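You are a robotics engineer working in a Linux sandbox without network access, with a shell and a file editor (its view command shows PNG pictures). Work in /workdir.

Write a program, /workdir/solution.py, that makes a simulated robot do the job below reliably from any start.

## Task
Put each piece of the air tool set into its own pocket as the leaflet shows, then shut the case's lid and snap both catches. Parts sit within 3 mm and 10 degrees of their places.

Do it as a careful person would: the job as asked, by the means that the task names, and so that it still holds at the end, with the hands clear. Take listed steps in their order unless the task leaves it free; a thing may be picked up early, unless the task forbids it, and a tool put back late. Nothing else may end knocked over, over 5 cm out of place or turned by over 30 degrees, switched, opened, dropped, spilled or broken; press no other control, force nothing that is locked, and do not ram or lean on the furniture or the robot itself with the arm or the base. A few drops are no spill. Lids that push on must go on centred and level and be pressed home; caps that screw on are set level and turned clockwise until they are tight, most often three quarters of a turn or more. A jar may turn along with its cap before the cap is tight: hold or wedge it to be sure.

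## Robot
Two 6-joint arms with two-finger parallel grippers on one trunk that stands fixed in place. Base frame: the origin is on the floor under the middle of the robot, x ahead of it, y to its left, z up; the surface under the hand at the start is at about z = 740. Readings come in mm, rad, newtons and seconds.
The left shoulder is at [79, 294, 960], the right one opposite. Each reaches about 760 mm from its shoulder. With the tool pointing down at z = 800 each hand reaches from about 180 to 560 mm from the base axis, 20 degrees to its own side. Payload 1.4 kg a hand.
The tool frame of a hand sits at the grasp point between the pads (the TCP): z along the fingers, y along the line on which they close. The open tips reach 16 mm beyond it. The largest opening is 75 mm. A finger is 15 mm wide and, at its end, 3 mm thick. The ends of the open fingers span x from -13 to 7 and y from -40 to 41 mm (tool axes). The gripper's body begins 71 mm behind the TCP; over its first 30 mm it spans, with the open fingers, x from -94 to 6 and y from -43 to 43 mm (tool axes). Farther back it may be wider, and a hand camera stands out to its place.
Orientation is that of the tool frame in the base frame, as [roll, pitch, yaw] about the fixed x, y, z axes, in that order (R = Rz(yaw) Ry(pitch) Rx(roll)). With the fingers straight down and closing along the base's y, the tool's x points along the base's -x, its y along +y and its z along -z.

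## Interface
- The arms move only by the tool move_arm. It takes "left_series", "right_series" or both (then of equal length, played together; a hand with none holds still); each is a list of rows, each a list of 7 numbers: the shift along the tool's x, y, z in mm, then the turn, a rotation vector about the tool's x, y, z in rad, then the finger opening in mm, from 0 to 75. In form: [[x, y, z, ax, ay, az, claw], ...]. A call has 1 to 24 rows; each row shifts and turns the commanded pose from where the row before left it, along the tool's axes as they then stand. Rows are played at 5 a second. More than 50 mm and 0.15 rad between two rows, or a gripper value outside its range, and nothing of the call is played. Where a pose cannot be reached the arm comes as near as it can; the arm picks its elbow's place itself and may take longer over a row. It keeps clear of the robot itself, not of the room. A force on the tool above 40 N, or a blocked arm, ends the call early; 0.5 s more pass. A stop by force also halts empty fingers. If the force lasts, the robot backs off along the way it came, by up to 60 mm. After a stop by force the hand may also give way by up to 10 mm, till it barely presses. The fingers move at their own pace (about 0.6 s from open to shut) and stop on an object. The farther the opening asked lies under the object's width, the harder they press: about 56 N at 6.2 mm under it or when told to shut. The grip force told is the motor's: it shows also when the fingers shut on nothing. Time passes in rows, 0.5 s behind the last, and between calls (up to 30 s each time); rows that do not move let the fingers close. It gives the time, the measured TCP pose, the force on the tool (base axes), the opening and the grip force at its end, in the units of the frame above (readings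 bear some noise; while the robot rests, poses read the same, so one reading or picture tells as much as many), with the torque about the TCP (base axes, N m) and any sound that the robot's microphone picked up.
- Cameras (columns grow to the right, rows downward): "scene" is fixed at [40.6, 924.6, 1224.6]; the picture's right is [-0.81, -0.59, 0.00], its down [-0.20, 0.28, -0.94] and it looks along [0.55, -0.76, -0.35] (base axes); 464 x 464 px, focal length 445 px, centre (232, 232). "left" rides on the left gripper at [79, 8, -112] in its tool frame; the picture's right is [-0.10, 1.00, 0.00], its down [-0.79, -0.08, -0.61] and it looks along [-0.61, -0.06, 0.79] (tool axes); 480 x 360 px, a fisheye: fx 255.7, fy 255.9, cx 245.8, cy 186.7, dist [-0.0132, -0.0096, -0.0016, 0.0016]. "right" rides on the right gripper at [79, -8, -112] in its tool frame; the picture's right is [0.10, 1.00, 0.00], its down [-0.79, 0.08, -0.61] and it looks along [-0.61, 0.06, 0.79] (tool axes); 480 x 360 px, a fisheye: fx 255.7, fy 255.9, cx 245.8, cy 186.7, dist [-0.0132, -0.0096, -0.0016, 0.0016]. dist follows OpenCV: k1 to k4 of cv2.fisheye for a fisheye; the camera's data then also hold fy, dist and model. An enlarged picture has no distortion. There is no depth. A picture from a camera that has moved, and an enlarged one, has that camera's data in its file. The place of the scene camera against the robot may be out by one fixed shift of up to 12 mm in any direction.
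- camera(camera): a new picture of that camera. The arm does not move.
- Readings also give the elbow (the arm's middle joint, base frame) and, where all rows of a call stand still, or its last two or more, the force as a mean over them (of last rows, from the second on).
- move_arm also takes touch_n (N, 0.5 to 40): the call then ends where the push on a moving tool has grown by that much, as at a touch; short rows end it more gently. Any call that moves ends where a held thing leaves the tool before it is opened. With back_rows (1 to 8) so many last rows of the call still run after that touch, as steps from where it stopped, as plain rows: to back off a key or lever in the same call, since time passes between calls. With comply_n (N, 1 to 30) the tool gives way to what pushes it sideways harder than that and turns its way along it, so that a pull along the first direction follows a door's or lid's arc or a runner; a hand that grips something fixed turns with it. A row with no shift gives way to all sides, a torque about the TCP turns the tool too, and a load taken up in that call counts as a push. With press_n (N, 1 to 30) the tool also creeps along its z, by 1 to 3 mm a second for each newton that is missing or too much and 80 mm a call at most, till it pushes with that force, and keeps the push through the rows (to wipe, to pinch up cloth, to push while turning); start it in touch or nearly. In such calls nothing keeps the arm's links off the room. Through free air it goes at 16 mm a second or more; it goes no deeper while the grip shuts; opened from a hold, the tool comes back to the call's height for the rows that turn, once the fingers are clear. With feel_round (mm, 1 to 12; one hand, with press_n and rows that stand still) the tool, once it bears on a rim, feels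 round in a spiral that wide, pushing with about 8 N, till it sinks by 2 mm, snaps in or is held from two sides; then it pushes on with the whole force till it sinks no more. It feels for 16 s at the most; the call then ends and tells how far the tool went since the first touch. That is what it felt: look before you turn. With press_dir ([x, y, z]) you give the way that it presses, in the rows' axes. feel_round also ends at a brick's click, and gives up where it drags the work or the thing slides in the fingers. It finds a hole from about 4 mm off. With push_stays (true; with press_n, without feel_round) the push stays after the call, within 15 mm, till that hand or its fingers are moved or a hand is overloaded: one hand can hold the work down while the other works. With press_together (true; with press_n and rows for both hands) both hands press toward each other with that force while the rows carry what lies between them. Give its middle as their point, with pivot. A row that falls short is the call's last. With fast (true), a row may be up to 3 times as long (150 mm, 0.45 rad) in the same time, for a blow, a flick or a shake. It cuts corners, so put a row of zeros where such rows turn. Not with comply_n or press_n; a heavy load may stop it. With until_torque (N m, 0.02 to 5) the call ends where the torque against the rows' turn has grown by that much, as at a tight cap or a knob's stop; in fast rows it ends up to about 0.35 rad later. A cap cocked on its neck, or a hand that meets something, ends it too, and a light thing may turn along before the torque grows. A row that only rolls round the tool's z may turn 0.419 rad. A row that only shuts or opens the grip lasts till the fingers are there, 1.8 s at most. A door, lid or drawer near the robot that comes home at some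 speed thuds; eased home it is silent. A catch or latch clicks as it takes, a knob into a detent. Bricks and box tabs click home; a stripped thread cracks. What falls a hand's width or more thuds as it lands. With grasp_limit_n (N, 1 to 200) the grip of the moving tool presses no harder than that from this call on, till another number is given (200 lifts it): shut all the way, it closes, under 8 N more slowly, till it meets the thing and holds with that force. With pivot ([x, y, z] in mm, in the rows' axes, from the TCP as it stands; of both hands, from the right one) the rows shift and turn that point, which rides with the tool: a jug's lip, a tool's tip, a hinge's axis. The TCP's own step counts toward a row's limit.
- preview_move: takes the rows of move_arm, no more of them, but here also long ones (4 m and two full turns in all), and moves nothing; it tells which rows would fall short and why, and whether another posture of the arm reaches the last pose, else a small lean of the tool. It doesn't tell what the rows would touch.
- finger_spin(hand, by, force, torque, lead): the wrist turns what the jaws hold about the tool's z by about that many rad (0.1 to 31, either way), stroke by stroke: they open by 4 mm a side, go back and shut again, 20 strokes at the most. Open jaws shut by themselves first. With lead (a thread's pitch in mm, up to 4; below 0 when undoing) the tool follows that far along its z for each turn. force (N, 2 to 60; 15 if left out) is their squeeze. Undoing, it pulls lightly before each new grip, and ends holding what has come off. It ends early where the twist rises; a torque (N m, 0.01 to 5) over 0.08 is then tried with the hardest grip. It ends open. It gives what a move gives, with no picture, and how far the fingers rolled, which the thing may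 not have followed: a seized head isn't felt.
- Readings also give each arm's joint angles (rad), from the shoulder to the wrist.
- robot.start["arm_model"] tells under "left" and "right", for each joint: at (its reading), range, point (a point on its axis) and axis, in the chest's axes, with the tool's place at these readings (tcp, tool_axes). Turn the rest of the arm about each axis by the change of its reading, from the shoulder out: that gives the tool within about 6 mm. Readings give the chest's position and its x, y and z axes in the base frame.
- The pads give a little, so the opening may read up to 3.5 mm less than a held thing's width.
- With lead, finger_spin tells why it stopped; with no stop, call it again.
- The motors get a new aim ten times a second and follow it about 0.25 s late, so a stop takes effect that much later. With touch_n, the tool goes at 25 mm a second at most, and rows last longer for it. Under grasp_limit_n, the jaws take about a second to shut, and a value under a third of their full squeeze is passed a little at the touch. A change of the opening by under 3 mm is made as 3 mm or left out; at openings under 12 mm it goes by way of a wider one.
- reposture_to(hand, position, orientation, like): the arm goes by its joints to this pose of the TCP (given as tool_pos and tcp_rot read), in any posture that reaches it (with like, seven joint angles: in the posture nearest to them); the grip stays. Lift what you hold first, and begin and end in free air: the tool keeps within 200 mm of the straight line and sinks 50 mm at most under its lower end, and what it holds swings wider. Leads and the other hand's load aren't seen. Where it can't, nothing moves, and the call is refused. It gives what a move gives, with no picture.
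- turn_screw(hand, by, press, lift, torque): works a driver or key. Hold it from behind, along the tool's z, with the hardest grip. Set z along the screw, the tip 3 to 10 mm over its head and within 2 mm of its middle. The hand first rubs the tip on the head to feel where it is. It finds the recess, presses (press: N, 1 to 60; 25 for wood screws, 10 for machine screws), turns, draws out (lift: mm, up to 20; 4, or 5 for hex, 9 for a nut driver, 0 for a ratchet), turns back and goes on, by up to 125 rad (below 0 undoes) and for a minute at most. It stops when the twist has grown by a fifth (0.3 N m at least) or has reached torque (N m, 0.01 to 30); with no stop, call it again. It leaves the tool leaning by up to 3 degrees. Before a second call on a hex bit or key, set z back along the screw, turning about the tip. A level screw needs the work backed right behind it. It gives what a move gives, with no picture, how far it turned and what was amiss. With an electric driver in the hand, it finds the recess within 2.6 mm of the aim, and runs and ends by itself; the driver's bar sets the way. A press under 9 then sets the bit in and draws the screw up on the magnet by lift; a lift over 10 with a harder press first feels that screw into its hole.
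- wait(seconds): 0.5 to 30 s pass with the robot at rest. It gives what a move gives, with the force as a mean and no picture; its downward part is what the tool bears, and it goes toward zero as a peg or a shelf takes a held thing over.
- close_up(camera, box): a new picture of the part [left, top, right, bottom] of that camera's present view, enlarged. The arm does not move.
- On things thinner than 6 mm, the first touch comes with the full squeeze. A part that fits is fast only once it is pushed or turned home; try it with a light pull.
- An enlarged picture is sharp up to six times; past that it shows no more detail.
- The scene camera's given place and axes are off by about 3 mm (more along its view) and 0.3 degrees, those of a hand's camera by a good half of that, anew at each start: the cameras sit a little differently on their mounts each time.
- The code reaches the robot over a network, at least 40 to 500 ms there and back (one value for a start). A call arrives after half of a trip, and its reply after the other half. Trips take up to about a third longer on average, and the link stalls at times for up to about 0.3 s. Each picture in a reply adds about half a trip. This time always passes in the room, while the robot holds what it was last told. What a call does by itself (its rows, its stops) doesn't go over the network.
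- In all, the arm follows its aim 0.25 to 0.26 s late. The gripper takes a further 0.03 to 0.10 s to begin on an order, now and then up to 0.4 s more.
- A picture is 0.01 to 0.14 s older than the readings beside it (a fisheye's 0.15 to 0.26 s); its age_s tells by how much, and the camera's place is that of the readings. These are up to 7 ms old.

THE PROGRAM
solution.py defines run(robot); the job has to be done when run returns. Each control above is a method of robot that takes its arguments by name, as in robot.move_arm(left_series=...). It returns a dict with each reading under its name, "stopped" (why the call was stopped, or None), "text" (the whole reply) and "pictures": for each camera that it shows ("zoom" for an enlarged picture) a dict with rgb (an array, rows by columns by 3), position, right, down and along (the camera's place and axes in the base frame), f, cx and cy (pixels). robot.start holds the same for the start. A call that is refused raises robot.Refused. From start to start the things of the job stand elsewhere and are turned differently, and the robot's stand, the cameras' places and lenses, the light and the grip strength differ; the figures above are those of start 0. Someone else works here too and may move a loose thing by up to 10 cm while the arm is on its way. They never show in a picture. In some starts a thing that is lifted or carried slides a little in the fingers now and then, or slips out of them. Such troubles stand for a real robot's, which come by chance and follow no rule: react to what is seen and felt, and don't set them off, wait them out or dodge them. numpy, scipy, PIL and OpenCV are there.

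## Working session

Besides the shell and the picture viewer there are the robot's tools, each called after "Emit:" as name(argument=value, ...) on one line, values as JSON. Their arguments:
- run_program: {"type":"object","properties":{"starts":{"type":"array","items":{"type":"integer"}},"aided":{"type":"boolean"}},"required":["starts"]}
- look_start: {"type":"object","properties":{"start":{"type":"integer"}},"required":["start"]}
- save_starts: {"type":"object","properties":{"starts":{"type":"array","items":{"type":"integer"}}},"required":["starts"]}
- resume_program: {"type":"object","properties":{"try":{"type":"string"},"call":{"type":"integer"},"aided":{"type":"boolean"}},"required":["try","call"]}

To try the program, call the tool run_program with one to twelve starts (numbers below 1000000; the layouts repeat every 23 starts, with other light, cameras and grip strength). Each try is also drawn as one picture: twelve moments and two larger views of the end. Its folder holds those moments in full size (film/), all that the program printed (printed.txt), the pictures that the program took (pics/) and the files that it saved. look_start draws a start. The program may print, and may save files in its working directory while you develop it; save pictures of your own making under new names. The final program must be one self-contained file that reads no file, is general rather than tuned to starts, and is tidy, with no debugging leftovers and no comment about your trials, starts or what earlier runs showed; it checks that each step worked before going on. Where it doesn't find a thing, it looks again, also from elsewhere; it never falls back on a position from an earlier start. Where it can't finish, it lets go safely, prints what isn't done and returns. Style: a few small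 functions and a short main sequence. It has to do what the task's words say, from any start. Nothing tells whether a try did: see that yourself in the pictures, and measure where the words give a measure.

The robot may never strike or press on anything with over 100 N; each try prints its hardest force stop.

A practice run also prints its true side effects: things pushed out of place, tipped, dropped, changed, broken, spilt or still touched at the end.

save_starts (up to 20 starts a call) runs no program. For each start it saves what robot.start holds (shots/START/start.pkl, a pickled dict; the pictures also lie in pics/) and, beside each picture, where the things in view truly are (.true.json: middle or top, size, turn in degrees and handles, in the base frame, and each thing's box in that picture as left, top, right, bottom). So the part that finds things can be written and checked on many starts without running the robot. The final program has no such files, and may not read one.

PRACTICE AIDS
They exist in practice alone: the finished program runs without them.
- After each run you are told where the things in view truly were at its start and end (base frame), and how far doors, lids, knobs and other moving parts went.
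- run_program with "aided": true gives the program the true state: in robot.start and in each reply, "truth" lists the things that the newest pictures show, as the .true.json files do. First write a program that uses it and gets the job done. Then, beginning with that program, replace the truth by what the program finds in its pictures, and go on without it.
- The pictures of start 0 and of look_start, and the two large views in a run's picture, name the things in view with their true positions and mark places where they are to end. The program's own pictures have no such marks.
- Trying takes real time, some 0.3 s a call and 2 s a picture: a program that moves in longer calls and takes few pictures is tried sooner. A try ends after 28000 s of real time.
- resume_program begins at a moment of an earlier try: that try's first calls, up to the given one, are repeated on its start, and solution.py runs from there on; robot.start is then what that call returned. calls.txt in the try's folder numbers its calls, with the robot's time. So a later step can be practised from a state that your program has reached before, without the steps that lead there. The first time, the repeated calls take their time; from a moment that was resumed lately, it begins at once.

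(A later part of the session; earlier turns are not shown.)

```bash
cd /workdir; cat src/a_base.py src/b_models.py src/c_vision.py
```

```text
"""Pack the air tool set into its case, shut the lid and snap both catches.

Lengths are in mm. A pose is a 4 x 4 matrix, in the base frame unless its use says otherwise.
"""
import contextlib
import itertools
import math
from dataclasses import dataclass, field, replace

import cv2
import numpy as np
from numpy.linalg import inv, norm
from scipy import fft
from scipy.ndimage import map_coordinates
from scipy.optimize import least_squares
from scipy.spatial import ConvexHull
from scipy.spatial.transform import Rotation

TABLE = 740.0
X, Y, Z = np.eye(3)


class Trouble(Exception):
    """A step did not go as planned."""


# ---------------------------------------------------------------- geometry

def pose(shift=(0, 0, 0), turn=(0, 0, 0)):
    """A pose from a shift and a rotation vector in radians."""
    angle = math.hypot(*turn)
    x, y, z = (float(part) / (angle or 1) for part in turn)
    c, s, k = math.cos(angle), math.sin(angle), 1 - math.cos(angle)
    return np.array([(x * x * k + c, x * y * k - z * s, x * z * k + y * s, shift[0]),
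                     (x * y * k + z * s, y * y * k + c, y * z * k - x * s, shift[1]),
                     (x * z * k - y * s, y * z * k + x * s, z * z * k + c, shift[2]), (0, 0, 0, 1)], float)


def turned(axis, degrees):
    return pose(turn=axis * math.radians(degrees))


def apply(T, points):
    return np.asarray(points, float) @ T[:3, :3].T + T[:3, 3]


def twist(T):
    """The shift and the rotation vector of a pose, as six numbers."""
    return np.r_[T[:3, 3], cv2.Rodrigues(T[:3, :3])[0].ravel()]


def blend(A, B, share):
    """The pose that share of the straight way from A to B."""
    step = twist(inv(A) @ B) * share
    return A @ pose(step[:3], step[3:])


def distance(A, B):
    return norm(A[:3, 3] - B[:3, 3])


def merit_of(entry):
    return entry[0]


def heading(T):
    return np.degrees(np.arctan2(T[1, 0], T[0, 0]))


def tilt(T):
    return np.degrees(np.arccos(np.clip(T[2, 2], -1, 1)))


def unit(vectors):
    return vectors / (norm(vectors, axis=-1, keepdims=True) + 1e-12)


def ramp(value, low, high):
    return np.clip((value - low) / (high - low), 0, 1)


def hand(point, yaw=0, pitch=0, roll=0):
    """A tool pose. Pitch 0 points the fingers down, a negative one tips them toward the yaw; roll tips the jaws."""
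    return pose(point) @ turned(Z, yaw) @ turned(X, roll) @ turned(Y, 180 + pitch)


def raised(T, height):
    return pose(Z * height) @ T


# ---------------------------------------------------------------- shapes of the gripper, the case and the parts

# Chrome mirrors the table and has no outline to go by; a facet is flat steel that shows against the steel round it.
BLACK, BLUE, BRASS, GREY, HOLE, CHROME, FACET = range(7)


def circle(radius, centre=(0, 0), sides=32, first=0, last=360):
    angles = np.radians(np.linspace(first, last, sides, endpoint=last - first < 360))
    return centre + radius * np.c_[np.cos(angles), np.sin(angles)]


def prism(outline, low, high):
    return np.array([(x, y, z) for x, y in outline for z in (low, high)])


def block(xs, ys, zs):
    return np.array(list(itertools.product(xs, ys, zs)), float)


def post(radius, low, high, top_radius=None, sides=32):
    """An upright cylinder or cone."""
    ends = (radius, low), (top_radius or radius, high)
    return np.array([(x, y, z) for r, z in ends for x, y in circle(r, sides=sides)])


def rod(radius, start, end, height, yaw=0):
    """A lying cylinder that runs outward along the yaw."""
    return apply(raised(turned(Z, yaw), height) @ turned(Y, 90), post(radius, start, end, sides=24))


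def rounded(solid, radius):
    """A solid grown by a ball."""
    points = (solid[:, None] + radius * unit(block(*[(-1, 0, 1)] * 3))).reshape(-1, 3)
    return points[ConvexHull(points).vertices]


def skin(solid, step):
    """Points spread over the surface of a convex solid."""
    points = []
    for corners in solid[ConvexHull(solid).simplices]:
        n = int(norm(corners - np.roll(corners, 1, 0), axis=1).max() / step) + 1
        points += [np.array([i, j, n - i - j]) @ corners / n for i in range(n + 1) for j in range(n + 1 - i)]
    points = np.array(points)
    return np.vstack([solid, points[np.unique(np.round(points / step), axis=0, return_index=True)[1]]])


class Shape:
    """A thing made of coloured convex solids."""

    def __init__(self, *pieces):
        self.colours = np.array([colour for colour, _ in pieces])
        self.solids = [solid for _, solid in pieces]
        self.points = np.vstack(self.solids)
        self.low, self.high = self.points.min(0), self.points.max(0)
        self.middle, self.radius = (self.low + self.high) / 2, norm(self.high - self.low) / 2
        planes = [np.unique(ConvexHull(solid).equations.round(4), axis=0) for solid in self.solids]
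        self.planes = np.vstack(planes)
        self.firsts = np.cumsum([0] + [len(p) for p in planes[:-1]])

    def apart(self, points):
        """Roughly how far the nearest of the points lies outside."""
        return np.maximum.reduceat(points @ self.planes[:, :3].T + self.planes[:, 3], self.firsts, axis=1).min()

    def cast(self, eye, targets):
        """The first solid on each ray (-1 for none) and its depth, which is 1 at the target."""
        along = (targets - eye) @ self.planes[:, :3].T + 1e-9
        cut = -(self.planes[:, :3] @ eye + self.planes[:, 3]) / along
        enter = np.maximum.reduceat(np.where(along < 0, cut, 0), self.firsts, axis=1)
        leave = np.minimum.reduceat(np.where(along > 0, cut, np.inf), self.firsts, axis=1)
        depth = np.where(enter < leave, enter, np.inf)
        return np.where(np.isfinite(depth.min(1)), depth.argmin(1), -1), depth.min(1)

    def edges(self, eye):
        """Points, tangents and outward normals of the outlines and colour borders that show from the eye."""
        sight = unit(self.middle - eye)
        across = np.linalg.svd(sight[None])[2][1:].T
        step = self.radius / 35
        points, tangents, normals, owners = [], [], [], []
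        for index, solid in enumerate(self.solids):
            flat = (solid - eye) @ across / ((solid - eye) @ sight)[:, None] * norm(self.middle - eye)
            loop = cv2.convexHull(flat.astype(np.float32), returnPoints=False).ravel()
            loop = np.r_[loop, loop[0]]
            run = np.r_[0, np.cumsum(norm(np.diff(flat[loop], axis=0), axis=1))]
            at = np.interp(np.arange(step / 2, run[-1], step), run, np.arange(len(loop)))
            a, b = solid[loop[at.astype(int)]], solid[loop[at.astype(int) + 1]]
            normal = unit(np.cross(b - a, a - eye))
            points.append(a + (b - a) * (at % 1)[:, None])
            tangents.append(unit(b - a))
            normals.append(normal * np.sign(np.sum(normal * (a - solid.mean(0)), 1))[:, None])
            owners.append(np.full(len(at), index))
        points, tangents, normals, owners = map(np.concatenate, (points, tangents, normals, owners))
        inside, outside = (self.cast(eye, points + normals * side)[0] for side in (-0.25, 0.5))
        shows = (inside == owners) & ((outside < 0) | (self.colours[outside] != self.colours[owners]))
        shows &= self.colours[owners] != CHROME
        return points[shows], tangents[shows], normals[shows]


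# The gripper, in the tool frame. The finger is the one on the +y side, with the jaws shut.
FINGER = [np.vstack([block(xs, (0, thick), [z]) for xs, thick, z in levels]) for levels in (
    (((-6.5, 4.7), 2.2, 16), ((-18.5, 5.3), 4, 4), ((-33, 5.5), 7, -12)),
    (((-33, 5.5), 7, -12), ((-55, 6), 17, -37)),
    (((-55, 6), 17, -37), ((-94, 6), 23.5, -52), ((-94, 6), 23.5, -71)))]
PINCH = np.array([-2.5, 0, 11])     # the spot between the fingertips that a part is held by
PALM = [block((-96, 6), (-43, 43), (-92, -71)), block((-96, -76), (-15, 15), (-110, -90)),
        block((-72, -16), (-28, 28), (-200, -90)), block((-16, 75), (-14, 14), (-129, -117)),
        apply(pose((79, 0, -112)) @ turned(Y, -37.7), block((-11, 11), (-21, 21), (-22, 0)))]
BULK = np.vstack([*PALM, FINGER[2] + Y * 30, -(FINGER[2] + Y * 30) * (-1, 1, -1)])
FINGER_SKIN = np.vstack([skin(solid, step) for solid, step in zip(FINGER, (4, 8, 12))])
PALM_SKIN = np.vstack([skin(solid, 14) for solid in PALM])
WRIST_SKIN = np.vstack([skin(solid, 25) for solid in (rod(31, 0, 93, -74), block((-40, 32), (-36, 36), (-45, 32)))])


def both_fingers(points, gap):
    return [(points + Y * gap / 2) * (1, side, 1) for side in (1, -1)]


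# The case, in its own frame: the origin is the middle of the foam's top, x points to the hinge and y to the left.
FOAM_HEIGHT = 24.0
HINGE = pose((90.3, 0, 0))
LID_OPEN = 108.0
FULL_DRAW = 80.0    # how far the case may be slid toward the robot for a while, to get at what lies behind it
TAB, TAB_WIDTH = np.array([-191, 0, 15]), 50      # where the lid's tab is pinched, in the lid's frame
CATCHES = [pose((-95.3, y, -15)) for y in (85, -85)]
FOAM_OUTLINES = [np.array(outline, float) for outline in (
    [(81.8, 138), (81.8, -138), (-81.7, -138), (-81.7, 138)],
    [(68.6, 108.9), (68.6, 63.2), (64.6, 63.2), (64.6, 0.4), (49, 0.4), (49, 63.2), (45, 63.2), (45, 68.7),
     (5.6, 80.3), (-8.6, 104.1), (-8.6, 127.2), (53.7, 113.5)],
    [(35.4, 66.2), (35.4, 16.3), (16.6, 16.3), (16.6, 31.8), (1.2, 31.8), (1.2, 50.7), (16.6, 50.7), (16.6, 66.2)],
    [(-8.3, 53.8), (-8.3, 19.3), (-27.2, 19.3), (-27.2, 34.9), (-42.6, 34.9), (-42.6, 53.8)],
    [(-20.2, 123.1), (-20.2, 73.3), (-39.1, 73.3), (-39.1, 123.1)],
    [(-51.4, 128.1), (-51.4, 17.3), (-71.7, 17.3), (-71.7, 128.1)],
    [*circle(26.2, (45.9, -37.8), 23, -164.6, 164.6), (-0.7, -30.8), (-0.7, -44.7)],
    circle(25.25, (45.8, -101.8)),
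    *(circle(8.05, centre) for centre in ((-43.6, -1.8), (-24.6, -32.8), (-62.5, -32.8))),
    *(circle(12.75, (x, -71.85), 6) for x in (-11.7, -58.5)),
    *(circle(12.65, (x, -111.9)) for x in (-11.7, -58.5)))]

TRAY = Shape((BLACK, block((-88, 98), (-144, 144), (-FOAM_HEIGHT, 1))),
             *((BLACK, apply(catch, block((-33, 6), (-21, 21), (-9, 24)))) for catch in CATCHES))
LID = Shape((GREY, block((-177, 0), (-142, 142), (0, 36))))
TAB_AND_RIM = Shape((GREY, block((-193.4, -175.1), (-25, 25), (12.6, 16.9))),
                    (GREY, block((-179.9, -174.6), (-50, 50), (0.1, 4.3))))


def foam_edges():
    """Points, tangents and normals along the foam's edges; the normals point into the foam."""
    rows = []
    for index, outline in enumerate(FOAM_OUTLINES):
        inward = np.sign(cv2.contourArea(outline.astype(np.float32), True)) * (-1 if index else 1)
        for a, b in zip(outline, np.roll(outline, -1, 0)):
            n, (tx, ty) = int(norm(b - a) / 2) + 1, unit(b - a)
            rows += [[(*(a + (b - a) * (i + 0.5) / n), 0), (tx, ty, 0), (-ty * inward, tx * inward, 0)]
                     for i in range(n)]
    return tuple(np.array(rows).transpose(1, 0, 2))


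FOAM_EDGES = foam_edges()


def lid_frame(angle):
    """The lid in the case's frame; shut, it has the case's axes, with the origin on the hinge."""
    return HINGE @ turned(Y, angle)


class Kind:
    """A sort of part. Its frame has the case's axes once it is seated, and the origin level with its underside.

    seats are its places in the case, depth below the foam's top. It looks the same every period degrees (0 if round).
    falls are the turns after which it can rest and looks different; rolls tells that it is round about its y axis.
    """

    def __init__(self, name, seats, depth, period, grips, *pieces, falls=(), rolls=False):
        self.name, self.period, self.grips, self.depth, self.rolls = name, period, grips, depth, rolls
        self.seats = [pose((*seat, -depth)) for seat in seats]
        self.shape = Shape(*pieces)
        self.radius = self.shape.radius
        self.yaw_step = min(20, 750 / self.radius)
        self.skin = np.vstack([skin(solid, 9)[::3] for solid in self.shape.solids])
        blocks = self.shape.solids if self.radius > 50 else [self.shape.points]
        self.boxes = [(solid.min(0), solid.max(0)) for solid in blocks]
        self.stances = [pose(), *falls]
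        sizes = np.array([np.prod(np.sort(np.ptp(solid, axis=0))[1:]) for solid in self.shape.solids])
        self.areas = np.array([sizes[self.shape.colours == colour].sum() for colour in (BLACK, BLUE, BRASS)])

    def resting(self, turn):
        """The pose of the turned part with its middle above the origin and its underside level with it."""
        T = turn @ pose(-self.shape.middle)
        return raised(T, -apply(T, self.shape.points)[:, 2].min())


def flats(spot, angles, width, cost=0, spare=13):
    """Grips across parallel sides, each as (frame, width, opening, cost).

    The frame lies between the fingertips with x along the closing line. Skewed ones serve where no other does.
    """
    return [(pose(spot) @ turned(Z, angle + skew), width, width + spare, cost + abs(skew) * 0.5)
            for angle in angles for skew in (0, -11, 11, -22, 22)[:5 if width < 25 else 3]]


def all_round(height, width, cost=0):
    return [(pose(Z * height) @ turned(Z, angle), width, width + 13, cost) for angle in range(0, 180, 10)]


def connector(*yaws):
    pieces = [(BLACK, rounded(block((-4.4, 4.4), (-4.4, 4.4), (3.85, 12.65)), 3.5))]
    for yaw in yaws:
        pieces += [(BLACK, rod(8.2, 5.5, 20.8, 8.25, yaw)), (BLUE, rod(7.95, 20.8, 24, 8.25, yaw)),
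                   (HOLE, rod(3.75, 24, 24.05, 8.25, yaw))]
    return pieces


ON_SIDE, UPSIDE_DOWN = turned(X, 90), turned(X, 180)

# In the leaflet's order.
KINDS = [
    Kind('straight connector', [(-29.65, 98.2)], 5.2, 180,
         flats((0, 0, 6.5), [0], 16.4) + flats((0, 0, 7), [90], 48)
         + flats((0, 13, 5), [0], 16.4, 3) + flats((0, -13, 5), [0], 16.4, 3), *connector(90, -90), rolls=True),
    Kind('elbow connector', [(-17.75, 44.2)], 5.2, 360,
         flats((-8, 0, 7), [0], 32) + flats((0, -8, 7), [90], 32)
         + flats((0, -19, 5), [0], 16.4, 3) + flats((-19, 0, 5), [90], 16.4, 3), *connector(-90, 180)),
    Kind('tee connector', [(26, 41.25)], 5.2, 360,
         flats((-8, 0, 7), [0], 32) + flats((0, 0, 7), [90], 48) + flats((-19, 0, 5), [90], 16.4, 3)
         + flats((0, -19, 5), [0], 16.4, 3) + flats((0, 19, 5), [0], 16.4, 3), *connector(90, -90, 180)),
    Kind('tire chuck', [(-61.55, 72.7)], 6, 360,
         flats((0, 0, 5.7), [0], 12) + flats((0, 18, 5.7), [0], 12, 3) + flats((0, -18, 5.7), [0], 12, 3),
         (BRASS, rod(9.1, 39.8, 54.2, 9, 90)), (CHROME, rod(6, -36.8, 39.8, 9, 90)),
         (BLACK, rod(9.1, 36.8, 54.2, 9, -90)), rolls=True),
    Kind('blow gun', [(56.8, 64.2)], 9, 360,
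         flats((-29, 41.6, 9), [76], 21.9, spare=9)
         + flats((0, -21, 3.7), [0], 7.8, 1.5)[:1] + flats((0, -29, 3.7), [0], 7.8, 3)[:3],
         (BLUE, rounded(block((-7.5, 7.5), (3.4, 40.6), (3.4, 18.6)), 3.4)),
         (BLUE, rounded(prism([(-59.9, 41.3), (-59.9, 57), (0, 26.6), (0, 42.2)], 3.4, 18.6), 3.4)),
         (BLACK, prism([(-49.6, 17.1), (-48.6, 20.8), (-10.5, 5.5), (-10.5, 13.6)], 4.1, 17.9)),
< truncated lines 325-498 >
...)
        met = np.mean(weights * (abs(miss(x)) < bounds))
    return moved(x), met


def spot_case(view, guess, reach, yaws, sizes):
    """Rough pose of the case, from the best match of the foam's pattern round the guess."""
    scale = 0.4
    image, seen = view.flatten(guess, np.add(reach, (150, 200)), scale)
    light = image.min(2)
    level = 0.8 * np.percentile(light[seen], 100 - 2.2e5 / light.size)
    white = np.where(light > level, 1, -1).astype(np.float32) * seen
    matches = []
    for yaw, size in itertools.product(yaws, sizes):
        stamp = np.zeros((121, 161), np.float32)
        layers = [(FOAM_OUTLINES[0] * 1.15, -1), (FOAM_OUTLINES[0], 1)] + [(o, -1) for o in FOAM_OUTLINES[1:]]
        for outline, value in layers:
            corners = (outline @ turned(Z, yaw)[:2, :2].T * size * scale)[:, ::-1] + (80, 60)
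            cv2.fillPoly(stamp, [np.round(corners * 8).astype(np.int32)], value, shift=3)
        _, score, _, (col, row) = cv2.minMaxLoc(cv2.matchTemplate(white, stamp / size, cv2.TM_CCORR))
        matches.append((score, yaw, size, *(np.array([row + 60.5, col + 80.5]) - np.array(white.shape) / 2) / scale))
    _, yaw, size, x, y = max(matches)
    T = guess @ pose((x, y, 0)) @ turned(Z, yaw)
    T[:3, 3] = view.eye + (T[:3, 3] - view.eye) / size
    return T


def fit_case(view, guess, spans):
    return fit(view, None, guess, (20, 20, 20, 6, 6, 6), spans)


def foam_brightness(view, case):
    """How bright the foam shows against the table; a shut lid dims it."""
    points = apply(case, FOAM_EDGES[0] + 2 * FOAM_EDGES[2])
    cols, rows = view.project(points[view.shows(points)]).astype(int).T
    return np.percentile(view.rgb[rows, cols, 1], 65) / view.wood[1]


# ---------------------------------------------------------------- telling the parts from the table

STAMP = 105     # side of a template, in pixels


def table_colour(rgb):
    pixels = rgb[::4, ::4].reshape(-1, 3) + 1
    warm, red = np.log(pixels[:, 0] / pixels[:, 2]), np.log(pixels[:, 0] / pixels[:, 1])
    wooden = (warm > 0.15) & (warm < 0.8) & (red < 0.35) & (pixels[:, 0] > 70)
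    return np.median(pixels[wooden] if wooden.sum() > 200 else pixels, 0)


def colour_maps(image, wood):
    """How black, blue, brassy and grey each pixel is, against the table's colour."""
    level = np.log((image + 8) / (wood + 8))
    warm = level[..., 0] - level[..., 2]
    blue, brass = ramp(-warm, 0.7, 1.1), ramp(warm, 0.2, 0.5)
    black = ramp(-level.mean(2), 0.65, 1) * (1 - blue) * (1 - brass)
    return np.dstack([black, blue, brass, ramp(-warm, 0.12, 0.28) * (1 - blue) * (1 - black)]).astype(np.float32)


def edge_map(image, full):
    """Edges as vectors at twice their angle, of length 1 from the contrast full on."""
    gx, gy = (cv2.Sobel(image, cv2.CV_32F, *order) / 8 for order in ((1, 0), (0, 1)))
    cosine, sine = (np.einsum('ijk->ij', product) for product in (gx * gx - gy * gy, 2 * gx * gy))
    size = np.hypot(cosine, sine) + 1e-9
    return np.dstack([cosine, sine]) * (ramp(np.sqrt(size), full / 4, full) / size)[..., None]


def picture_maps(view, frame, reach, scale):
    """The four colour maps and the two edge maps of a square on a frame's plane."""
    image, seen = view.flatten(frame, (reach, reach), scale)
    return np.dstack([colour_maps(image, view.wood), edge_map(np.log(image + 15), 0.1)]) * seen[..., None]


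def stamp(shape, T, eye, scale):
    """Weights that score picture_maps for a posed shape; T and the eye are in the maps' frame."""
    solids = [apply(T, solid) for solid in shape.solids]
    labels = np.full((STAMP, STAMP), 9, np.uint8)
    for i in np.argsort([-norm(solid.mean(0) - eye) for solid in solids]):
        flat = (eye + (solids[i] - eye) * eye[2] / (eye[2] - solids[i][:, 2:]))[:, 1::-1] * scale + STAMP // 2
        label = GREY if shape.colours[i] in (CHROME, FACET) else int(shape.colours[i])
        cv2.fillConvexPoly(labels, cv2.convexHull(np.round(flat * 8).astype(np.int32)), label, shift=3)
    layers = (labels[..., None] == np.arange(5)).astype(np.float32)
    edges = edge_map(cv2.GaussianBlur(layers, (0, 0), 0.7), 0.3)
    inner, outer = (cv2.dilate(np.float32(labels < 9), np.ones((size, size))) for size in (5, 13))
    rim = (outer - inner)[..., None] / np.sum(outer - inner)
    areas = np.sqrt(np.bincount(labels.ravel())[:4], dtype=np.float32)
    return np.dstack([layers[..., :4] / (areas * areas.sum() + 1) - rim, edges / np.sum(edges ** 2)]) / 2


def matches(view, shape, poses, play):
    """(score, pose) for each of the poses, which share their middle and may shift across the line of sight by play."""
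    middle = apply(poses[0], shape.middle)
    frame = pose(middle)
    frame[:3, :3] = np.linalg.svd((middle - view.eye)[None])[2][::-1].T
    reach = shape.radius + 0.6 * play + 8
    scale = (STAMP // 2 + 0.01) / reach
    spectrum = fft.rfft2(picture_maps(view, frame, reach, scale), axes=(0, 1))
    shifts = fft.fftfreq(STAMP) * STAMP / scale
    allowed = np.hypot(shifts[:, None], shifts) <= play
    for T in poses:
        weights = fft.rfft2(stamp(shape, inv(frame) @ T, apply(inv(frame), view.eye), scale), axes=(0, 1))
        scores = fft.irfft2(np.einsum('ijk,ijk->ij', spectrum, weights.conj()), (STAMP, STAMP))
        row, col = np.unravel_index(np.where(allowed, scores, -1).argmax(), scores.shape)
        yield scores[row, col], pose(frame[:3, :2] @ shifts[[row, col]]) @ T


def match(view, shape, poses, play):
    return max(matches(view, shape, poses, play), key=merit_of)


def swivelled(shape, T, axis, degrees):
    """A pose turned round the shape's middle, about an axis of the base frame."""
    middle = apply(T, shape.middle)
    return pose(middle) @ turned(axis, degrees) @ pose(-middle) @ T


def grounded(shape, T, eye, floor):
    """A pose slid along the line of sight until the shape rests at a height."""
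    ray = apply(T, shape.middle) - eye
    return pose(ray * (floor - apply(T, shape.points)[:, 2].min()) / ray[2]) @ T


def track(view, part):
    """The pose of a part that is thought to lie within some mm of where it did, and the share of its edges met."""
    shape, lean = part.kind.shape, 0.3 if part.stands else 4
    slack = (5, 5, 4, lean, lean, 6 if part.kind.period else 0.1)
    guesses = part.pose, match(view, shape, [part.pose], 14)[1]
    return max((fit(view, shape, guess, slack, SPANS) for guess in guesses), key=lambda entry: entry[1])


def best_heading(view, kind, stance, spot, floor):
    """The best (score, pose) of a kind that rests in a stance on a floor and shows near a spot."""
    T = grounded(kind.shape, pose(spot - apply(stance, kind.shape.middle)) @ stance, view.eye, floor)
    yaws = np.arange(0, 360 if 1 < tilt(stance) < 179 else kind.period or 1, kind.yaw_step)
    score, T = match(view, kind.shape, [swivelled(kind.shape, T, Z, yaw) for yaw in yaws], 0.5 * kind.radius + 6)
    return score, grounded(kind.shape, T, view.eye, floor)


def likely_spots(view, centre, reach, kinds):
    """The (kind, spot) in a level square where black, blue, brass and edges lie together in enough amounts."""
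    maps = picture_maps(view, pose(centre), reach, 1)
    amounts = cv2.blur(np.dstack([maps[..., :3], norm(maps[..., 4:], axis=2)]), (3, 3))[::3, ::3]
    for kind in kinds:
        sigma, needs = 0.65 * kind.radius, np.r_[kind.areas, 30 * kind.radius]
        near = (cv2.GaussianBlur(amounts, (0, 0), sigma / 3) * 2 * np.pi * sigma ** 2 / (needs + 1))[..., needs > 60]
        merit = np.prod(near / (near + 0.6), 2)
        peaks = merit == cv2.dilate(merit, np.ones((int(sigma / 3) * 2 + 1,) * 2))
        for row, col in np.argwhere(peaks & (near.min(2) > 0.07)):
            yield kind, centre + (3 * row - reach, 3 * col - reach, 0)


def candidates(view, centre, reach, kinds):
    """Where in a square of the table the kinds may lie the right way up, as (score, kind, pose, view)."""
    for kind, spot in likely_spots(view, np.array([*centre[:2], TABLE]), reach, kinds):
        score, T = best_heading(view, kind, pose(), spot, TABLE)
        if score > 0.25:
            yaws = np.linspace(-0.5, 0.5, 5) * kind.yaw_step if kind.period else [0]
            score, T = match(view, kind.shape, [swivelled(kind.shape, T, Z, yaw) for yaw in yaws], 8)
            yield score, kind, grounded(kind.shape, T, view.eye, TABLE), view


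def overlap(a, b):
    """Whether two parts seem to lie in the same place."""
    return (a.kind.shape.apart(apply(inv(a.pose), [b.middle])) < 10
            or b.kind.shape.apart(apply(inv(b.pose), [a.middle])) < 10 or norm(a.middle - b.middle) < 25)


def identify(found, parts, counts):
    """The further parts that best explain the candidates, with no more of a kind in all than counts allows."""
    ranked, known = [], list(parts)
    for score, kind, T, view in found:
        if score > 0.3:
            seen, met = fit(view, kind.shape, T, (5, 5, 2, 0.3, 0.3, 10 if kind.period else 0.3))
            if met > 0.45 and score + met > 1.05:
                rank = (score + met) * (kind.areas.sum() + 100) ** 0.12
                ranked.append((rank, Part(kind, raised(seen, T[2, 3] - seen[2, 3]))))
    for _, part in sorted(ranked, key=merit_of, reverse=True):
        if sum(p.kind is part.kind for p in known) < counts[part.kind] and not any(overlap(part, p) for p in known):
            known.append(part)
    return known[len(parts):]


def recognise(looks, counts, known=()):
    """The known parts and the others in looks, each a (view, centre, reach). A find is blanked out to show more."""
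    parts = list(known)
    while looks:
        kinds = [kind for kind in KINDS if sum(part.kind is kind for part in parts) < counts[kind]]
        new = identify([found for look in looks for found in candidates(*look, kinds)], parts, counts)
        looks = [look for look in looks if kinds and any(norm(part.middle - look[1]) < 1.4 * look[2] for part in new)]
        for view, _, _ in looks:
            view.screens += [(part.kind.shape, part.pose) for part in new]
        parts += new
    return parts


def agreed(views, shape, poses, play):
    """The best (score, pose) in all views together, moved to where their lines of sight to it meet."""
    found = max(zip(*(matches(view, shape, poses, play) for view in views)), key=lambda row: sum(map(merit_of, row)))
    middles = [apply(T, shape.middle) for _, T in found]
    rays = [unit(middle - view.eye) for view, middle in zip(views, middles)]
    trusts = [1.001 * np.eye(3) - np.outer(ray, ray) for ray in rays]
    meeting = np.linalg.solve(sum(trusts), sum(trust @ middle for trust, middle in zip(trusts, middles)))
    return np.mean([score for score, _ in found]), pose(meeting - middles[0]) @ found[0][1]


def settle(views, kind, T):
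    """Turn and shift a pose any way until it suits the views best. Gives (merit, pose)."""
    shape, mets = kind.shape, []
    score, T = agreed(views, shape, [T], 22)
    for step in (20, 20, 10, 10):
        turns = [swivelled(shape, T, axis, angle) for axis in (X, Y, Z) for angle in (-step, step)]
        score, T = agreed(views, shape, [T] + turns, 8)
    for view in views:
        seen, met = fit(view, shape, T, (3, 3, 3, 5, 5, 5), SPANS)
        T, mets = pose(apply(T, shape.middle) - apply(seen, shape.middle)) @ seen, mets + [met]
    roll = np.degrees(np.arctan2(T[2, 0], T[2, 2])) if kind.rolls else 0
    return score + np.mean(mets), swivelled(shape, T, T[:3, 1], roll)


def shows_through(view, case, shape, T):
    """The share of the foam's edges that show although a shape at that pose would hide them."""
    sides = np.array([apply(case, FOAM_EDGES[0] + way * FOAM_EDGES[2]) for way in (1.5, -1.5)])
    hidden = shape.cast(apply(inv(T), view.eye), apply(inv(T), sides.reshape(-1, 3)))[1] < 1
    sides = sides[:, hidden.reshape(2, -1).all(0)]
    cols, rows = view.project(sides[:, view.shows(sides[0], 9)]).round().astype(int).transpose(2, 0, 1)
    foam, pocket = view.rgb[..., 1].take(rows * view.size[0] + cols, mode='clip')
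    return np.sum((foam > 0.8 * view.wood[1]) & (pocket < 0.7 * foam)) / (len(foam) + 5)


def fallen_poses(views, case, kind, spots, tries):
    """How a part may lie in any posture near the spots, each a (point, floor), as (merit, pose), the best first.

    Of the rough matches, no more than tries in one place are followed up.
    """
    bare, found, chosen = [view.bare(case) for view in views], [], []
    doubt = lambda T: np.mean([shows_through(view, case, kind.shape, T) for view in views])
    for view, (spot, floor) in itertools.product(bare, spots):
        leanings = [turned(X, angle) for angle in (30, 60, 120) if floor > TABLE and kind.period <= 60]
        found += [best_heading(view, kind, stance, spot, floor) for stance in kind.stances + leanings]
    found = [(score - 0.4 * doubt(T), Part(kind, T)) for score, T in found if score > 0.15]
    for _, part in sorted(found, key=merit_of, reverse=True):
        if sum(norm(part.middle - other.middle) < 25 for other in chosen) < tries:
            chosen.append(part)
    settled = [settle(bare, kind, part.pose) for part in chosen[:16]]
    return sorted(((merit - 0.7 * doubt(T), T) for merit, T in settled), key=merit_of, reverse=True)


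def end_for_end(view, kind, T):
    """Whether the colours show a lying rod the other way round than a pose has it; its edges do not tell."""
    if not kind.rolls or kind.period < 360:
        return False
    ways = matches(view, kind.shape, [T, swivelled(kind.shape, T, T[:3, 2], 180)], 3)
    return np.diff([score for score, _ in ways])[0] > 0.05


def propped(part):
    """The poses of a packed part with one of its far ends up on the pocket's rim."""
    shape, rise = part.kind.shape, part.kind.depth / 2
    return [raised(swivelled(shape, part.pose, axis, way * np.degrees(2 * rise / length)), rise)
            for axis, length in zip(part.pose[:3, 1::-1].T, shape.high - shape.low) if length > 40 for way in (1, -1)]


def shows_seated(views, part, case):
    """Whether views show a part in its pocket. Only from far apart do they also tell that it lies right down."""
    kind, shape = part.kind, part.kind.shape
    views = [View(view.picture, view.camera, view.screens + [(TRAY, case)]) for view in views]
    deep = max(norm(a.eye - b.eye) for a in views for b in views) > 130
    play = 1.5 if deep else 0.005
    slack = (1.5, 1.5, play, play, 0.01 if kind.rolls else play, 1.5 if kind.period else 0.01)
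    guesses = [part.pose @ pose(1.4 * way) for way in (0 * X, X, -X, Y, -Y)] + (propped(part) if deep else [])
    fits = (fit(views[0], shape, guess, slack, SPANS[1:], others=views[1:]) for guess in guesses)
    seen, met = max(fits, key=lambda entry: entry[1])
    rise = (apply(seen, shape.points) - apply(part.pose, shape.points))[:, 2].max()
    return (met > (0.5 if deep else 0.6) and rise < 2.8 and distance(seen, part.pose) < 3.5
            and not any(end_for_end(view, kind, seen) for view in views))
```

```bash
cd /workdir; cat src/f_find.py src/h_handle.py src/j_main.py
```

```text
# ---------------------------------------------------------------- finding the parts

def look_at_table(site, arm, point, radius):
    view = arm.look(np.asarray(point, float), radius)
    view.screens.append((TRAY, site.case))
    return view


def look_at_part(site, arm, part, border):
    radius = part.kind.radius + border
    return look_at_table(site, arm, part.middle, radius) if part.stands else arm.look(part.middle, radius)


def note_parts(site, parts):
    """Enter newly seen parts in place of the older entries that they supersede."""
    older = [old for old in site.loose if not any(overlap(old, new) for new in parts)]
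    for kind, count in site.counts().items():
        seen = [part for part in parts if part.kind is kind]
        others = sorted((part for part in older if part.kind is kind),
                        key=lambda old: -min([norm(old.middle - new.middle) for new in seen], default=0))
        older = [part for part in older if part not in others[max(count - len(seen), 0):]]
    site.loose = older + parts
    site.standing += [part.middle[:2] for part in parts]


def take_in(site, looks):
    """Note the parts in looks, also those that only show through the open lid."""
    parts, behind = recognise(looks, site.counts()), apply(site.case, (190, 0, -14))
    veiled = [(view.unveiled(), behind, 150) for view, centre, reach in looks if norm(centre - behind) < reach + 150]
    note_parts(site, recognise(veiled, site.counts(), parts))


def table_looks(site, arm, aside):
    """Pictures of an arm's side of the table; aside shifts the places looked from."""
    for x, pitch, range_ in ((300, 0, 390), (505, -15, 400), (710, -30, 430)):
        middle = np.array([x, (330 + aside) * arm.sign, TABLE])
        for y in (110, 330, 550) if face(site, arm, middle, -azimuth(arm, middle) * arm.sign, pitch, range_) else ():
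            centre = np.array([x, y * arm.sign, TABLE + 10])
            yield look_at_table(site, arm, centre, 160), centre, 165


def survey(site, aside=0):
    take_in(site, [look for arm in site.arms for look in table_looks(site, arm, aside)])


def look_behind(site, arm):
    """Note the parts behind the case, while the lid is down."""
    looks = []
    for y in (90, -90):
        centre = apply(site.case, (200, y, -14))
        if face(site, arm, centre, 0, -25, 300):
            looks.append((look_at_table(site, arm, centre, 130), centre, 135))
            looks[-1][0].screens.append((LID, site.case @ lid_frame(site.lid)))
    note_parts(site, recognise(looks, site.counts()))


def look_again(site, arm, part):
    """A close look at a loose part and its neighbours. Gives whether it still lies about where it did."""
    kind, radius = part.kind, part.kind.radius + 45
    view = look_at_part(site, arm, part, 45)
    T, met = track(view, part)
    looks = [(View(view.picture, view.camera, view.screens), part.middle, radius)] if part.stands else []
    seen = recognise(looks, site.counts())
    there = [other for other in seen if overlap(other, part)]
    if there and there[0].kind is kind:
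        turn = heading(inv(there[0].pose) @ part.pose)
        anew = there[0].pose @ turned(Z, round(turn / kind.period) * kind.period if kind.period else turn)
        T = max((T, met), track(view, Part(kind, anew)), key=lambda entry: entry[1])[0]
    elif there or met < (0.6 if part.stands else 0.4):
        site.loose.remove(part)
        if part.stands:
            take_in(site, [(look_at_table(site, arm, part.middle, 170), part.middle, 170)])
        return False
    if end_for_end(view, kind, T):
        T = track(view, Part(kind, swivelled(kind.shape, T, T[:3, 2], 180)))[0]
    part.pose = raised(T, part.middle[2] - apply(T, kind.shape.middle)[2])
    note_parts(site, [part] + [other for other in seen if other not in there])
    return True


# ---------------------------------------------------------------- finding a part that has fallen or sits badly

def sight_case(site, view):
    """The case's pose as the arm that took the picture has to aim at it, or None where it does not show there."""
    filled = [part for part in {*site.packed, *site.handled} if part.seat is not None]
    view = View(view.picture, view.camera, view.screens + [(part.kind.shape, site.case @ part.seat) for part in filled])
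    for shift in (0 * X, 4 * X, -4 * X, 4 * Y, -4 * Y):
        case, met = fit(view, None, site.case @ pose(shift), (5, 5, 5, 1, 1, 1), (5, 3, 2, 1, 0.7, 0.5))
        if met > 0.4 and distance(case, site.case) < 12 and tilt(case) < 2:
            return case
    return None


def case_in(site, view):
    case = sight_case(site, view)
    if case is None:
        raise Trouble('the case is not where it was')
    return case


def look_among(site, arm, point, radius, spared=None):
    """A picture with the known parts blanked out. On the case, the foam's pattern corrects the camera's pose."""
    view = arm.look(point, radius)
    case = sight_case(site, view) if site.floor(point) > TABLE else None
    camera = view.camera if case is None else site.case @ inv(case) @ view.camera
    known = [(part.kind.shape, part.pose) for part in site.loose + site.packed if part is not spared]
    return View(view.picture, camera, view.screens + known)


def laid_down(kind, T, slant):
    """A part that rests on the table, squared up where no more than slant degrees are missing."""
    excess = tilt(T) - Part(kind, T).lean
    T = swivelled(kind.shape, T, unit(np.cross(T[:3, 2], Z)), excess if abs(excess) < slant else 0)
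    return Part(kind, raised(T, TABLE - apply(T, kind.shape.points)[:, 2].min()))


def judge(site, views, kind, spot):
    """Note the part of a kind that views show near a spot, in its pocket or anyhow. Gives whether there is one."""
    for seat in site.free_seats(kind):
        part = Part(kind, site.case @ seat, seat)
        if norm(part.middle - spot) < 30 and shows_seated(views, part, site.case):
            site.packed.append(part)
            return True
    spots = [(point, site.floor(point)) for point in (spot, *prism(circle(24, sides=5), 0, 0)[::2] + spot)]
    for merit, T in fallen_poses(views, site.case, kind, spots, 8):
        part = Part(kind, T)
        if site.floor(part.middle) == TABLE and apply(T, kind.shape.points)[:, 2].min() < TABLE + 9:
            part = laid_down(kind, T, 14)
        if merit > 0.92 and not any(norm(part.middle - other.middle) < 12 for other in site.loose + site.packed):
            site.loose.append(part)
            return True
    return False


def sides(site, arm, spot):
    """Take an arm to three sides of a spot, one after another."""
    return (turn for turn, pitch in ((45, -30), (0, -5), (-45, -30)) if face(site, arm, spot, turn, pitch, 230))


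def inspect(site, kind, spot):
    """Look from three sides for a part near a spot. Gives whether it is there."""
    arm = site.nearest_arm(spot)
    views = [look_among(site, arm, spot, kind.radius + 55) for _ in sides(site, arm, spot)]
    return bool(views) and judge(site, views, kind, spot)


def suspects(site, view, kind, centre, reach):
    """The points of a square where a part may lie in any posture: the likeliest on the table and on the case."""
    table, step = View(view.picture, view.camera, view.screens + [(TRAY, site.case)]), 0.7 * kind.radius + 8
    foam = apply(site.case, block(np.arange(step / 2 - 85, 90, step), np.arange(step / 2 - 142, 142, step), [5]))
    on_table = [(spot, TABLE) for _, spot in likely_spots(table, np.array([*centre[:2], TABLE + 10]), reach, [kind])]
    on_foam = [(spot, site.case[2, 3] - 2) for spot in foam if max(abs(spot - centre)) < reach]
    found = []
    for spots, least in ((on_table, 0.72), (on_foam, 0.88)):
        limit = len(found) + 3
        for merit, T in fallen_poses([view], site.case, kind, spots, 2):
            middle = apply(T, kind.shape.middle)
            if merit > least and len(found) < limit and all(norm(middle - point) > 25 for _, point in found):
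                found.append((merit - least, middle))
    return [point for _, point in sorted(found, key=merit_of, reverse=True)]


def hunt(site, kind, centres):
    """Look round each of the centres for a part in any posture. Gives whether it was found."""
    for centre in centres:
        arm = site.nearest_arm(centre)
        if face(site, arm, centre, 0, -5, 300):
            view = look_among(site, arm, centre, 140)
            if any(inspect(site, kind, spot) for spot in suspects(site, view, kind, centre, 130)):
                return True
    return False


def confirm(site, arm, parts, spot=None):
    """Check packed parts from three sides of a spot, or else from where the hand is. One in doubt counts as missing."""
    rounds = [[look_among(site, arm, part.middle, part.kind.radius + 50, part) for part in parts]
              for _ in ([None] if spot is None else sides(site, arm, spot))]
    for part, views in zip(parts, zip(*rounds)):
        if shows_seated(views, part, site.case):
            site.stalls = 0
        else:
            site.packed.remove(part)
            site.handled.append(part)


def review(site):
    """Check every packed part once more."""
    for arm in site.arms:
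        parts = [part for part in site.packed if part.seat[1, 3] * arm.sign > 0]
        confirm(site, arm, parts, apply(site.case, (0, 70 * arm.sign, 0)))

# ---------------------------------------------------------------- picking up and putting down

def regrip_fits(view, arm):
    """Fits of the load to a picture, from ever wilder guesses of how it may have slid and turned in the jaws."""
    kind, across = arm.load.kind, heading(inv(arm.grip) @ turned(Z, 90))
    turns = [(0, 0, 0)] + [axis * angle for axis in (Y, Z) for angle in (-0.2, 0.2, -0.4, 0.4)]
    shifts = [-arm.tool[2, :3] * down for down in (0, 5, 10, 15)] + [-5 * X, 5 * X]
    for turn, shift in itertools.product(turns, shifts):
        guess = arm.tool @ pose(PINCH + shift, turn) @ pose(-PINCH) @ arm.grip
        yield fit(view, kind.shape, guess, (0.7, 3, 3, 2, 0.3, 4 if kind.period else 0.1), SPANS, across)


def see_load(arm, border=12, fresh=False):
    """Measure how the part lies in the jaws. Gives the view. A grip that is not fresh is kept unless it shows wrong."""
    part, shape = arm.load, arm.load.kind.shape
    view = arm.look(apply(arm.tool @ arm.grip, shape.middle), part.kind.radius + border)
    bare, held, met = View(view.picture, view.camera, view.screens[:1]), arm.tool @ arm.grip, 0
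    if not fresh:
        met = fit(bare, shape, held, [0.12] * 6, (1, 0.5))[1]
        slid = fit(bare, shape, held, (0.12, 0.12, 3, 2, 0.3, 0.3), SPANS, heading(inv(arm.grip) @ turned(Z, 90)))
        held, met = slid if slid[1] > met + 0.12 else (held, met)
    if met < 0.6:
        met = max(met + 0.2, 0.5)
        for found in regrip_fits(bare, arm):
            held, met = max((held, met), found, key=lambda entry: entry[1])
            if found[1] > 0.75:
                break
    part.pose, arm.grip = held, inv(arm.tool) @ held
    view.screens[1] = (shape, held)
    return view


def sight_part(site, arm, part):
    """Where an arm has to aim at a loose part. On the case, the foam's pattern is a surer guide than the part."""
    if site.on_case(part):
        return case_in(site, arm.look(part.middle, part.kind.radius + 50)) @ inv(site.case) @ part.pose
    seen, met = track(look_at_part(site, arm, part, 20), part)
    return seen if met > 0.55 else part.pose


def pick(site, part, grasp):
    """From above a part, take it and lift it clear."""
    arm, lift = grasp.arm, grasp.lift(part.pose)
    arm.opening = grasp.opening
    arm.line(raised(part.pose @ grasp.hold, lift - 8), 10, still=1)
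    T = sight_part(site, arm, part) @ grasp.hold
    aim = raised(T, arm.sinks)
    blocked = arm.lower(aim, touch_n=18) and distance(arm.tool, aim) > 3
    if not blocked:
        arm.jaws(0, grasp_limit_n=40)
    if blocked or not -4 < arm.gap - grasp.width < 8:
        arm.jaws(grasp.opening)
        arm.line(raised(T, lift))
        if not part.stands:     # it has to be looked at afresh
            site.loose.remove(part)
        raise Trouble(f'the fingers {"met something near" if blocked else "missed"} the {part.kind.name}')
    site.loose.remove(part)
    arm.load, arm.grasp = part, replace(grasp, width=arm.gap)
    arm.grip = pose((inv(arm.tool) @ aim)[:3, 3] * (1, 0, 1)) @ inv(grasp.hold)
    arm.line(raised(T, 18), 6, still=1)
    see_load(arm, fresh=True)
    arm.sinks += np.clip(0.4 * (part.pose @ grasp.hold - arm.tool)[2, 3], -1, 1)


def fetch(site, part, grasp):
    """Look at a part from close by and pick it up. Gives False where it lies so that the grasp no longer suits."""
    arm = grasp.arm
    site.handled.append(part)
    site.stalls += 1
    bearable = strain(arm, part.pose @ grasp.hold) + 1 + site.stalls
    for _ in range(2):
        arm.opening = min(grasp.opening + 15, 75)
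        travel(site, arm, grasp.above(part.pose))
        there = site.on_case(part) or look_again(site, arm, part)
        if not (there and strain(arm, part.pose @ grasp.hold) < bearable and can_take(site, part, grasp, 5)):
            return False
        if distance(arm.tool, grasp.above(part.pose)) < 20:
            break
    pick(site, part, grasp)
    return True


def release(arm):
    """Open the jaws and draw the hand up. Gives the part."""
    part, arm.load, opening = arm.load, None, min(arm.grasp.width + 9, arm.grasp.opening)
    arm.jaws(opening)
    for _ in range(5):
        if arm.gap < opening - 2:       # wedged in a pocket, the fingers would lift the case
            arm.jaws(0)
            arm.nudge(3 * Z)
            arm.jaws(opening)
    arm.line(raised(arm.tool, arm.grasp.lift(arm.tool @ arm.grip) + 5), 8, still=1)
    return part


def set_down(site, arm, place):
    """Stand the load on the table."""
    travel(site, arm, raised(place @ inv(arm.grip), 20))
    see_load(arm)
    arm.line(raised(place @ inv(arm.grip), -2), 2.5, still=1)
    site.loose.append(laid_down(release(arm).kind, place, 45))


def press_in(site, arm, place):
    """Look how far the load has sunk, and press on while it gives. Gives the eye, the case and the load's height."""
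    shape, last = arm.load.kind.shape, 0
    while True:
        view = arm.look(apply(site.case @ place, shape.middle), arm.load.kind.radius + 50)
        case = case_in(site, view)
        height = (inv(case) @ arm.tool @ arm.grip)[2, 3]
        if not place[2, 3] + 1.5 < height < last - 1.3:
            return view.eye, case, height
        arm.line(raised(arm.tool, max(place[2, 3] - height - 2, -10)), 2, still=1)
        last = height


def sink(site, arm, place):
    """Get the load into a place in the case's frame. Gives the case as the arm sees it.

    Each miss tells how far the joints' friction and the eye for depth mislead.
    """
    kind, depth, bias = arm.load.kind, -place[2, 3], np.zeros(6)
    enough = max(0.7 * depth, 3 + kind.radius / 70)     # a long part can sink some way with one end on the rim
    bearable = strain(arm, site.case @ place @ inv(arm.grip)) + 6
    for attempt in range(11):
        goal = place @ pose((*circle(attempt // 4 * 0.8, sides=5)[2 * attempt % 5], 0))     # later ones feel round
        aim = case_in(site, see_load(arm, 50)) @ goal @ pose(bias[:3], bias[3:]) @ inv(arm.grip)
        if attempt and strain(arm, aim) > bearable:
            raise Trouble(f'the {kind.name} has turned too far in the jaws')
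        arm.follow([arm.inverse(raised(aim, depth + up)) for up in (9, -min(depth + 3, 7))], 2, still=1)
        eye, case, height = press_in(site, arm, place)
        if height < -enough:
            return case
        if attempt and height > 12:
            raise Trouble(f'something keeps the {kind.name} from its pocket')
        if height < -2.1:       # the fingers may bear on the foam: sinking as far once more will do
            enough = max(0.7 * depth - 0.6, 2)
        else:                   # it bears on the rim, so its true height is nil
            foot = arm.tool @ arm.grip
            arm.grip = inv(arm.tool) @ pose(0.7 * np.clip(height, -1.3, 1.5) * unit(foot[:3, 3] - eye)) @ foot
        bias -= 0.35 * np.clip(twist(inv(case @ goal) @ arm.tool @ arm.grip), -2.5, 2.5) * (1, 1, 0, 0, 0, 1)
        arm.line(raised(arm.tool, 16 - min(height, 0)), 6, still=1)
    raise Trouble(f'the {kind.name} does not go into its pocket')


def insert(site, arm, place):
    """Set the load into its pocket and let go of it."""
    kind, place = arm.load.kind, inv(site.case) @ place
    travel(site, arm, raised(site.case @ place @ inv(arm.grip), 15 - place[2, 3]))
    case = sink(site, arm, place)
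    for step in range(8):       # the fingers have to open above the foam
        short = 1.5 - lowest_tip(inv(case) @ arm.tool, arm.gap)
        if short > 1.3:
            arm.nudge(Z * min(short, 2)) if step else arm.line(raised(arm.tool, short), 1.5, still=1)
    part = release(arm)
    part.seat = raised(place, -place[2, 3] - kind.depth)
    part.pose = site.case @ part.seat
    site.packed.append(part)

# ---------------------------------------------------------------- the job

def put_away(site, arm, way):
    """Put the load down at the end of a way, or of the next best one that the grip allows."""
    part = arm.load
    for way, margin in itertools.product(WAYS[WAYS.index(way):], (0.5, -2)):
        option = chooser(site, part, way)(replace(arm.grasp, hold=inv(arm.grip), margin=margin), np.inf)
        if option and way == POCKET:
            insert(site, arm, option[1])
            arm.jaws(75)
            return confirm(site, arm, [part], part.middle if part.kind.radius > 50 else None)
        if option:
            return set_down(site, arm, option[1])
    raise Trouble(f'no place to put the {part.kind.name} down')


def transfer(site, parts, ways):
    """Move one of the parts along the best of the ways that any can take. Gives whether there was such a way."""
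    for way, part in itertools.product(ways, parts):
        grasp = best_grasp(site, part, way)
        if grasp:
            if fetch(site, part, grasp):
                put_away(site, grasp.arm, way)
            return True
    return False


def within_reach(site, part):
    return any(can_take(site, part, grasp) for _, grasp in grasps(site, part))


def way_out(site, part, holders):
    """How to get at a part behind the case with some reach to spare: (holder, lid angle, draw, way), or None."""
    best, least = None, np.inf
    stages = (15, 0), (2, 0), (2, FULL_DRAW / 2), (2, FULL_DRAW)
    for (angle, draw), way, holder in itertools.product(stages, WAYS[1:3], holders):
        trial = site.supposing(draw, lid=angle, holder=holder)
        grasp = least > 3 and can_draw(site, holder, draw) and best_grasp(trial, part, way)
        if grasp and (cost := strain(grasp.arm, part.pose @ grasp.hold) + site.whim()) < least - 0.5:
            best, least = (holder, angle, draw, way), cost
    return best


def fetch_from_behind(site, part):
    """With the lid lowered by one hand, let the other bring out a part and all others that the lid is in the way of.

    Gives whether that may help.
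    """
    holders, hindering = lid_arms(site)[::-1 if site.stalls % 2 else 1], in_the_way(site, FULL_DRAW)
    cleared = replace(site, loose=[other for other in site.loose if other not in hindering])
    plan = way_out(cleared, part, holders)
    if plan and plan[2] and transfer(site, hindering, WAYS[1:3]):
        return True
    plan = way_out(site, part, holders) if hindering else plan
    if not plan:
        return False
    blocked = [other for other in site.loose if other is not part and not within_reach(site, other)]
    take_lid(site, plan[0])
    for _ in range(3):
        holder, angle, draw, way = plan
        draw_case(site, draw)
        swing_lid(site, angle)
        transfer(site, [part], [way])
        plan = part in site.loose and way_out(site, part, [holder])
        if not plan:
            break
    for other in blocked * 2:
        if other in site.loose:
            transfer(site, [other], [way])
    open_lid(site)
    return True


def peek(site):
    take_lid(site, lid_arms(site)[0])
    swing_lid(site, 15)
    look_behind(site, site.other(site.holder))
    open_lid(site)


def search(site, kind):
    """Look for a missing part: round where it last was, then standing anywhere, then lying anywhere."""
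    missing, tiles = site.missing(kind), block((300, 480, 660), range(-540, 541, 180), [TABLE + 10])
    steps = [lambda: survey(site, -150), lambda: peek(site), lambda: survey(site, 100), lambda: hunt(site, kind, tiles)]
    lost = [part for part in site.handled if part.kind is kind and part not in site.loose + site.packed]
    if lost:
        last = np.array([*lost[-1].middle[:2], site.floor(lost[-1].middle) + 8])
        foam = apply(site.case, block((-55, 0, 55), (-105, -35, 35, 105), [8]))
        near, foam = (sorted(points, key=lambda point: norm(point - last)) for points in (tiles, foam))
        steps = [lambda: inspect(site, kind, last), lambda: hunt(site, kind, [last, *near[:4]]),
                 lambda: any(inspect(site, kind, spot) for spot in foam if norm(spot - last) < 200),
                 lambda: hunt(site, kind, near[4:9]), *steps]
    for step in steps:
        step()
        if site.missing(kind) < missing:
            site.handled = [part for part in site.handled if part not in lost[-1:]]
            return
    raise Trouble(f'the {kind.name} was not found')


def neighbours(part, others):
    """Those of the others that lie close to a part, the closest first."""
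    gaps = [(norm(other.middle - part.middle) - other.kind.radius, other) for other in others if other is not part]
    return [other for gap, other in sorted(gaps, key=merit_of) if gap < part.kind.radius + 25]


def make_room(site, part):
    """Take a neighbour of a part away, even out of its pocket. Gives whether there was one to take."""
    if transfer(site, neighbours(part, site.loose), WAYS[1:]):
        return True
    frees = lambda gone: within_reach(replace(site, packed=[other for other in site.packed if other not in gone]), part)
    packed = neighbours(part, site.packed)
    for other in sorted(packed, key=lambda other: not frees([other])) if site.on_case(part) and frees(packed) else ():
        site.packed.remove(other)
        site.loose.append(other)
        if transfer(site, [other], WAYS[1:3]):
            return True
        site.packed.append(site.loose.pop())
    return False


def advance(site, kind):
    """Bring a part of the kind into its pocket, or one step nearer to it."""
    if site.missing(kind):
        return search(site, kind)
    parts = [part for part in site.loose if part.kind is kind]
    parts = [part for part in parts if not part.stands] or parts
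    part = parts[0]
    if transfer(site, parts, WAYS) or part.stands and fetch_from_behind(site, part) or make_room(site, part):
        return
    if site.on_case(part):      # it has to be looked at afresh
        site.loose.remove(part)
        site.handled.append(part)
    else:                       # from close by it may look nearer
        part.pose = pose(6 * unit((site.nearest_arm(part.middle).base - part.middle) * (1, 1, 0))) @ part.pose


def pack(site, kind):
    for _ in range(6 + 4 * len(kind.seats)):
        if site.counts()[kind]:
            advance(site, kind)
    if site.counts()[kind]:
        raise Trouble(f'the {kind.name} cannot be brought to its pocket')


def pack_again(site):
    """Look at every pocket, and put right what has come out of place."""
    review(site)
    for kind in KINDS:
        pack(site, kind)


def recover(site):
    """Get the hands clear and empty, the case's place known and, while there is more to pack, the lid open."""
    if site.holder and site.holder.gap < TAB_WIDTH - 6:
        leave_lid(site)
    for arm in site.free_arms():
        if arm.tool[2, 3] < TABLE + 120:
            arm.line(raised(arm.tool, 50), 8)
    if not site.holder:
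        relocate_case(site, min(site.arms, key=lambda arm: distance(arm.tool, site.case)))
    for arm in site.arms:
        if arm.load:
            put_away(site, arm, WAYS[1])
    if not site.holder and site.lid < LID_OPEN and any(site.counts().values()):
        take_lid(site, lid_arms(site)[0])
    if site.holder:
        open_lid(site)


def insist(site, step, *args):
    """Do a step, trying again after trouble. Gives whether it is done."""
    for attempt in range(7):
        try:
            if attempt and site.home is not None:
                recover(site)
            step(site, *args)
            return True
        except Trouble as trouble:
            print(f'Setback: {trouble}.')
    return False


def withdraw(site):
    """Let go of everything and take the hands away, as far as that can be done."""
    with contextlib.suppress(Trouble):
        if site.holder or any(arm.load for arm in site.arms):
            recover(site)
    for arm in site.arms:
        with contextlib.suppress(Trouble):
            if arm.load:
                arm.line(raised(arm.tool, TABLE - arm.tool[2, 3]), 5, touch_n=15)
                release(arm)
            if arm is site.holder:
                leave_lid(site)
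            if site.case is not None:
                park(site, arm)


def run(robot):
    site = Site([Arm(robot, side) for side in ('left', 'right')])
    steps = [('find the case', calibrate), ('find the parts', survey),
             *((f'pack the {kind.name}', pack, kind) for kind in KINDS),
             ('check the pockets', pack_again), ('shut the lid', shut_lid),
             *((f'snap the {arm.side} catch', snap, arm, catch) for arm, catch in zip(site.arms, CATCHES))]
    while steps and insist(site, *steps[0][1:]):
        del steps[0]
    withdraw(site)
    print('Not done: ' + ', '.join(step[0] for step in steps) if steps else 'The case is packed, shut and snapped.')
```

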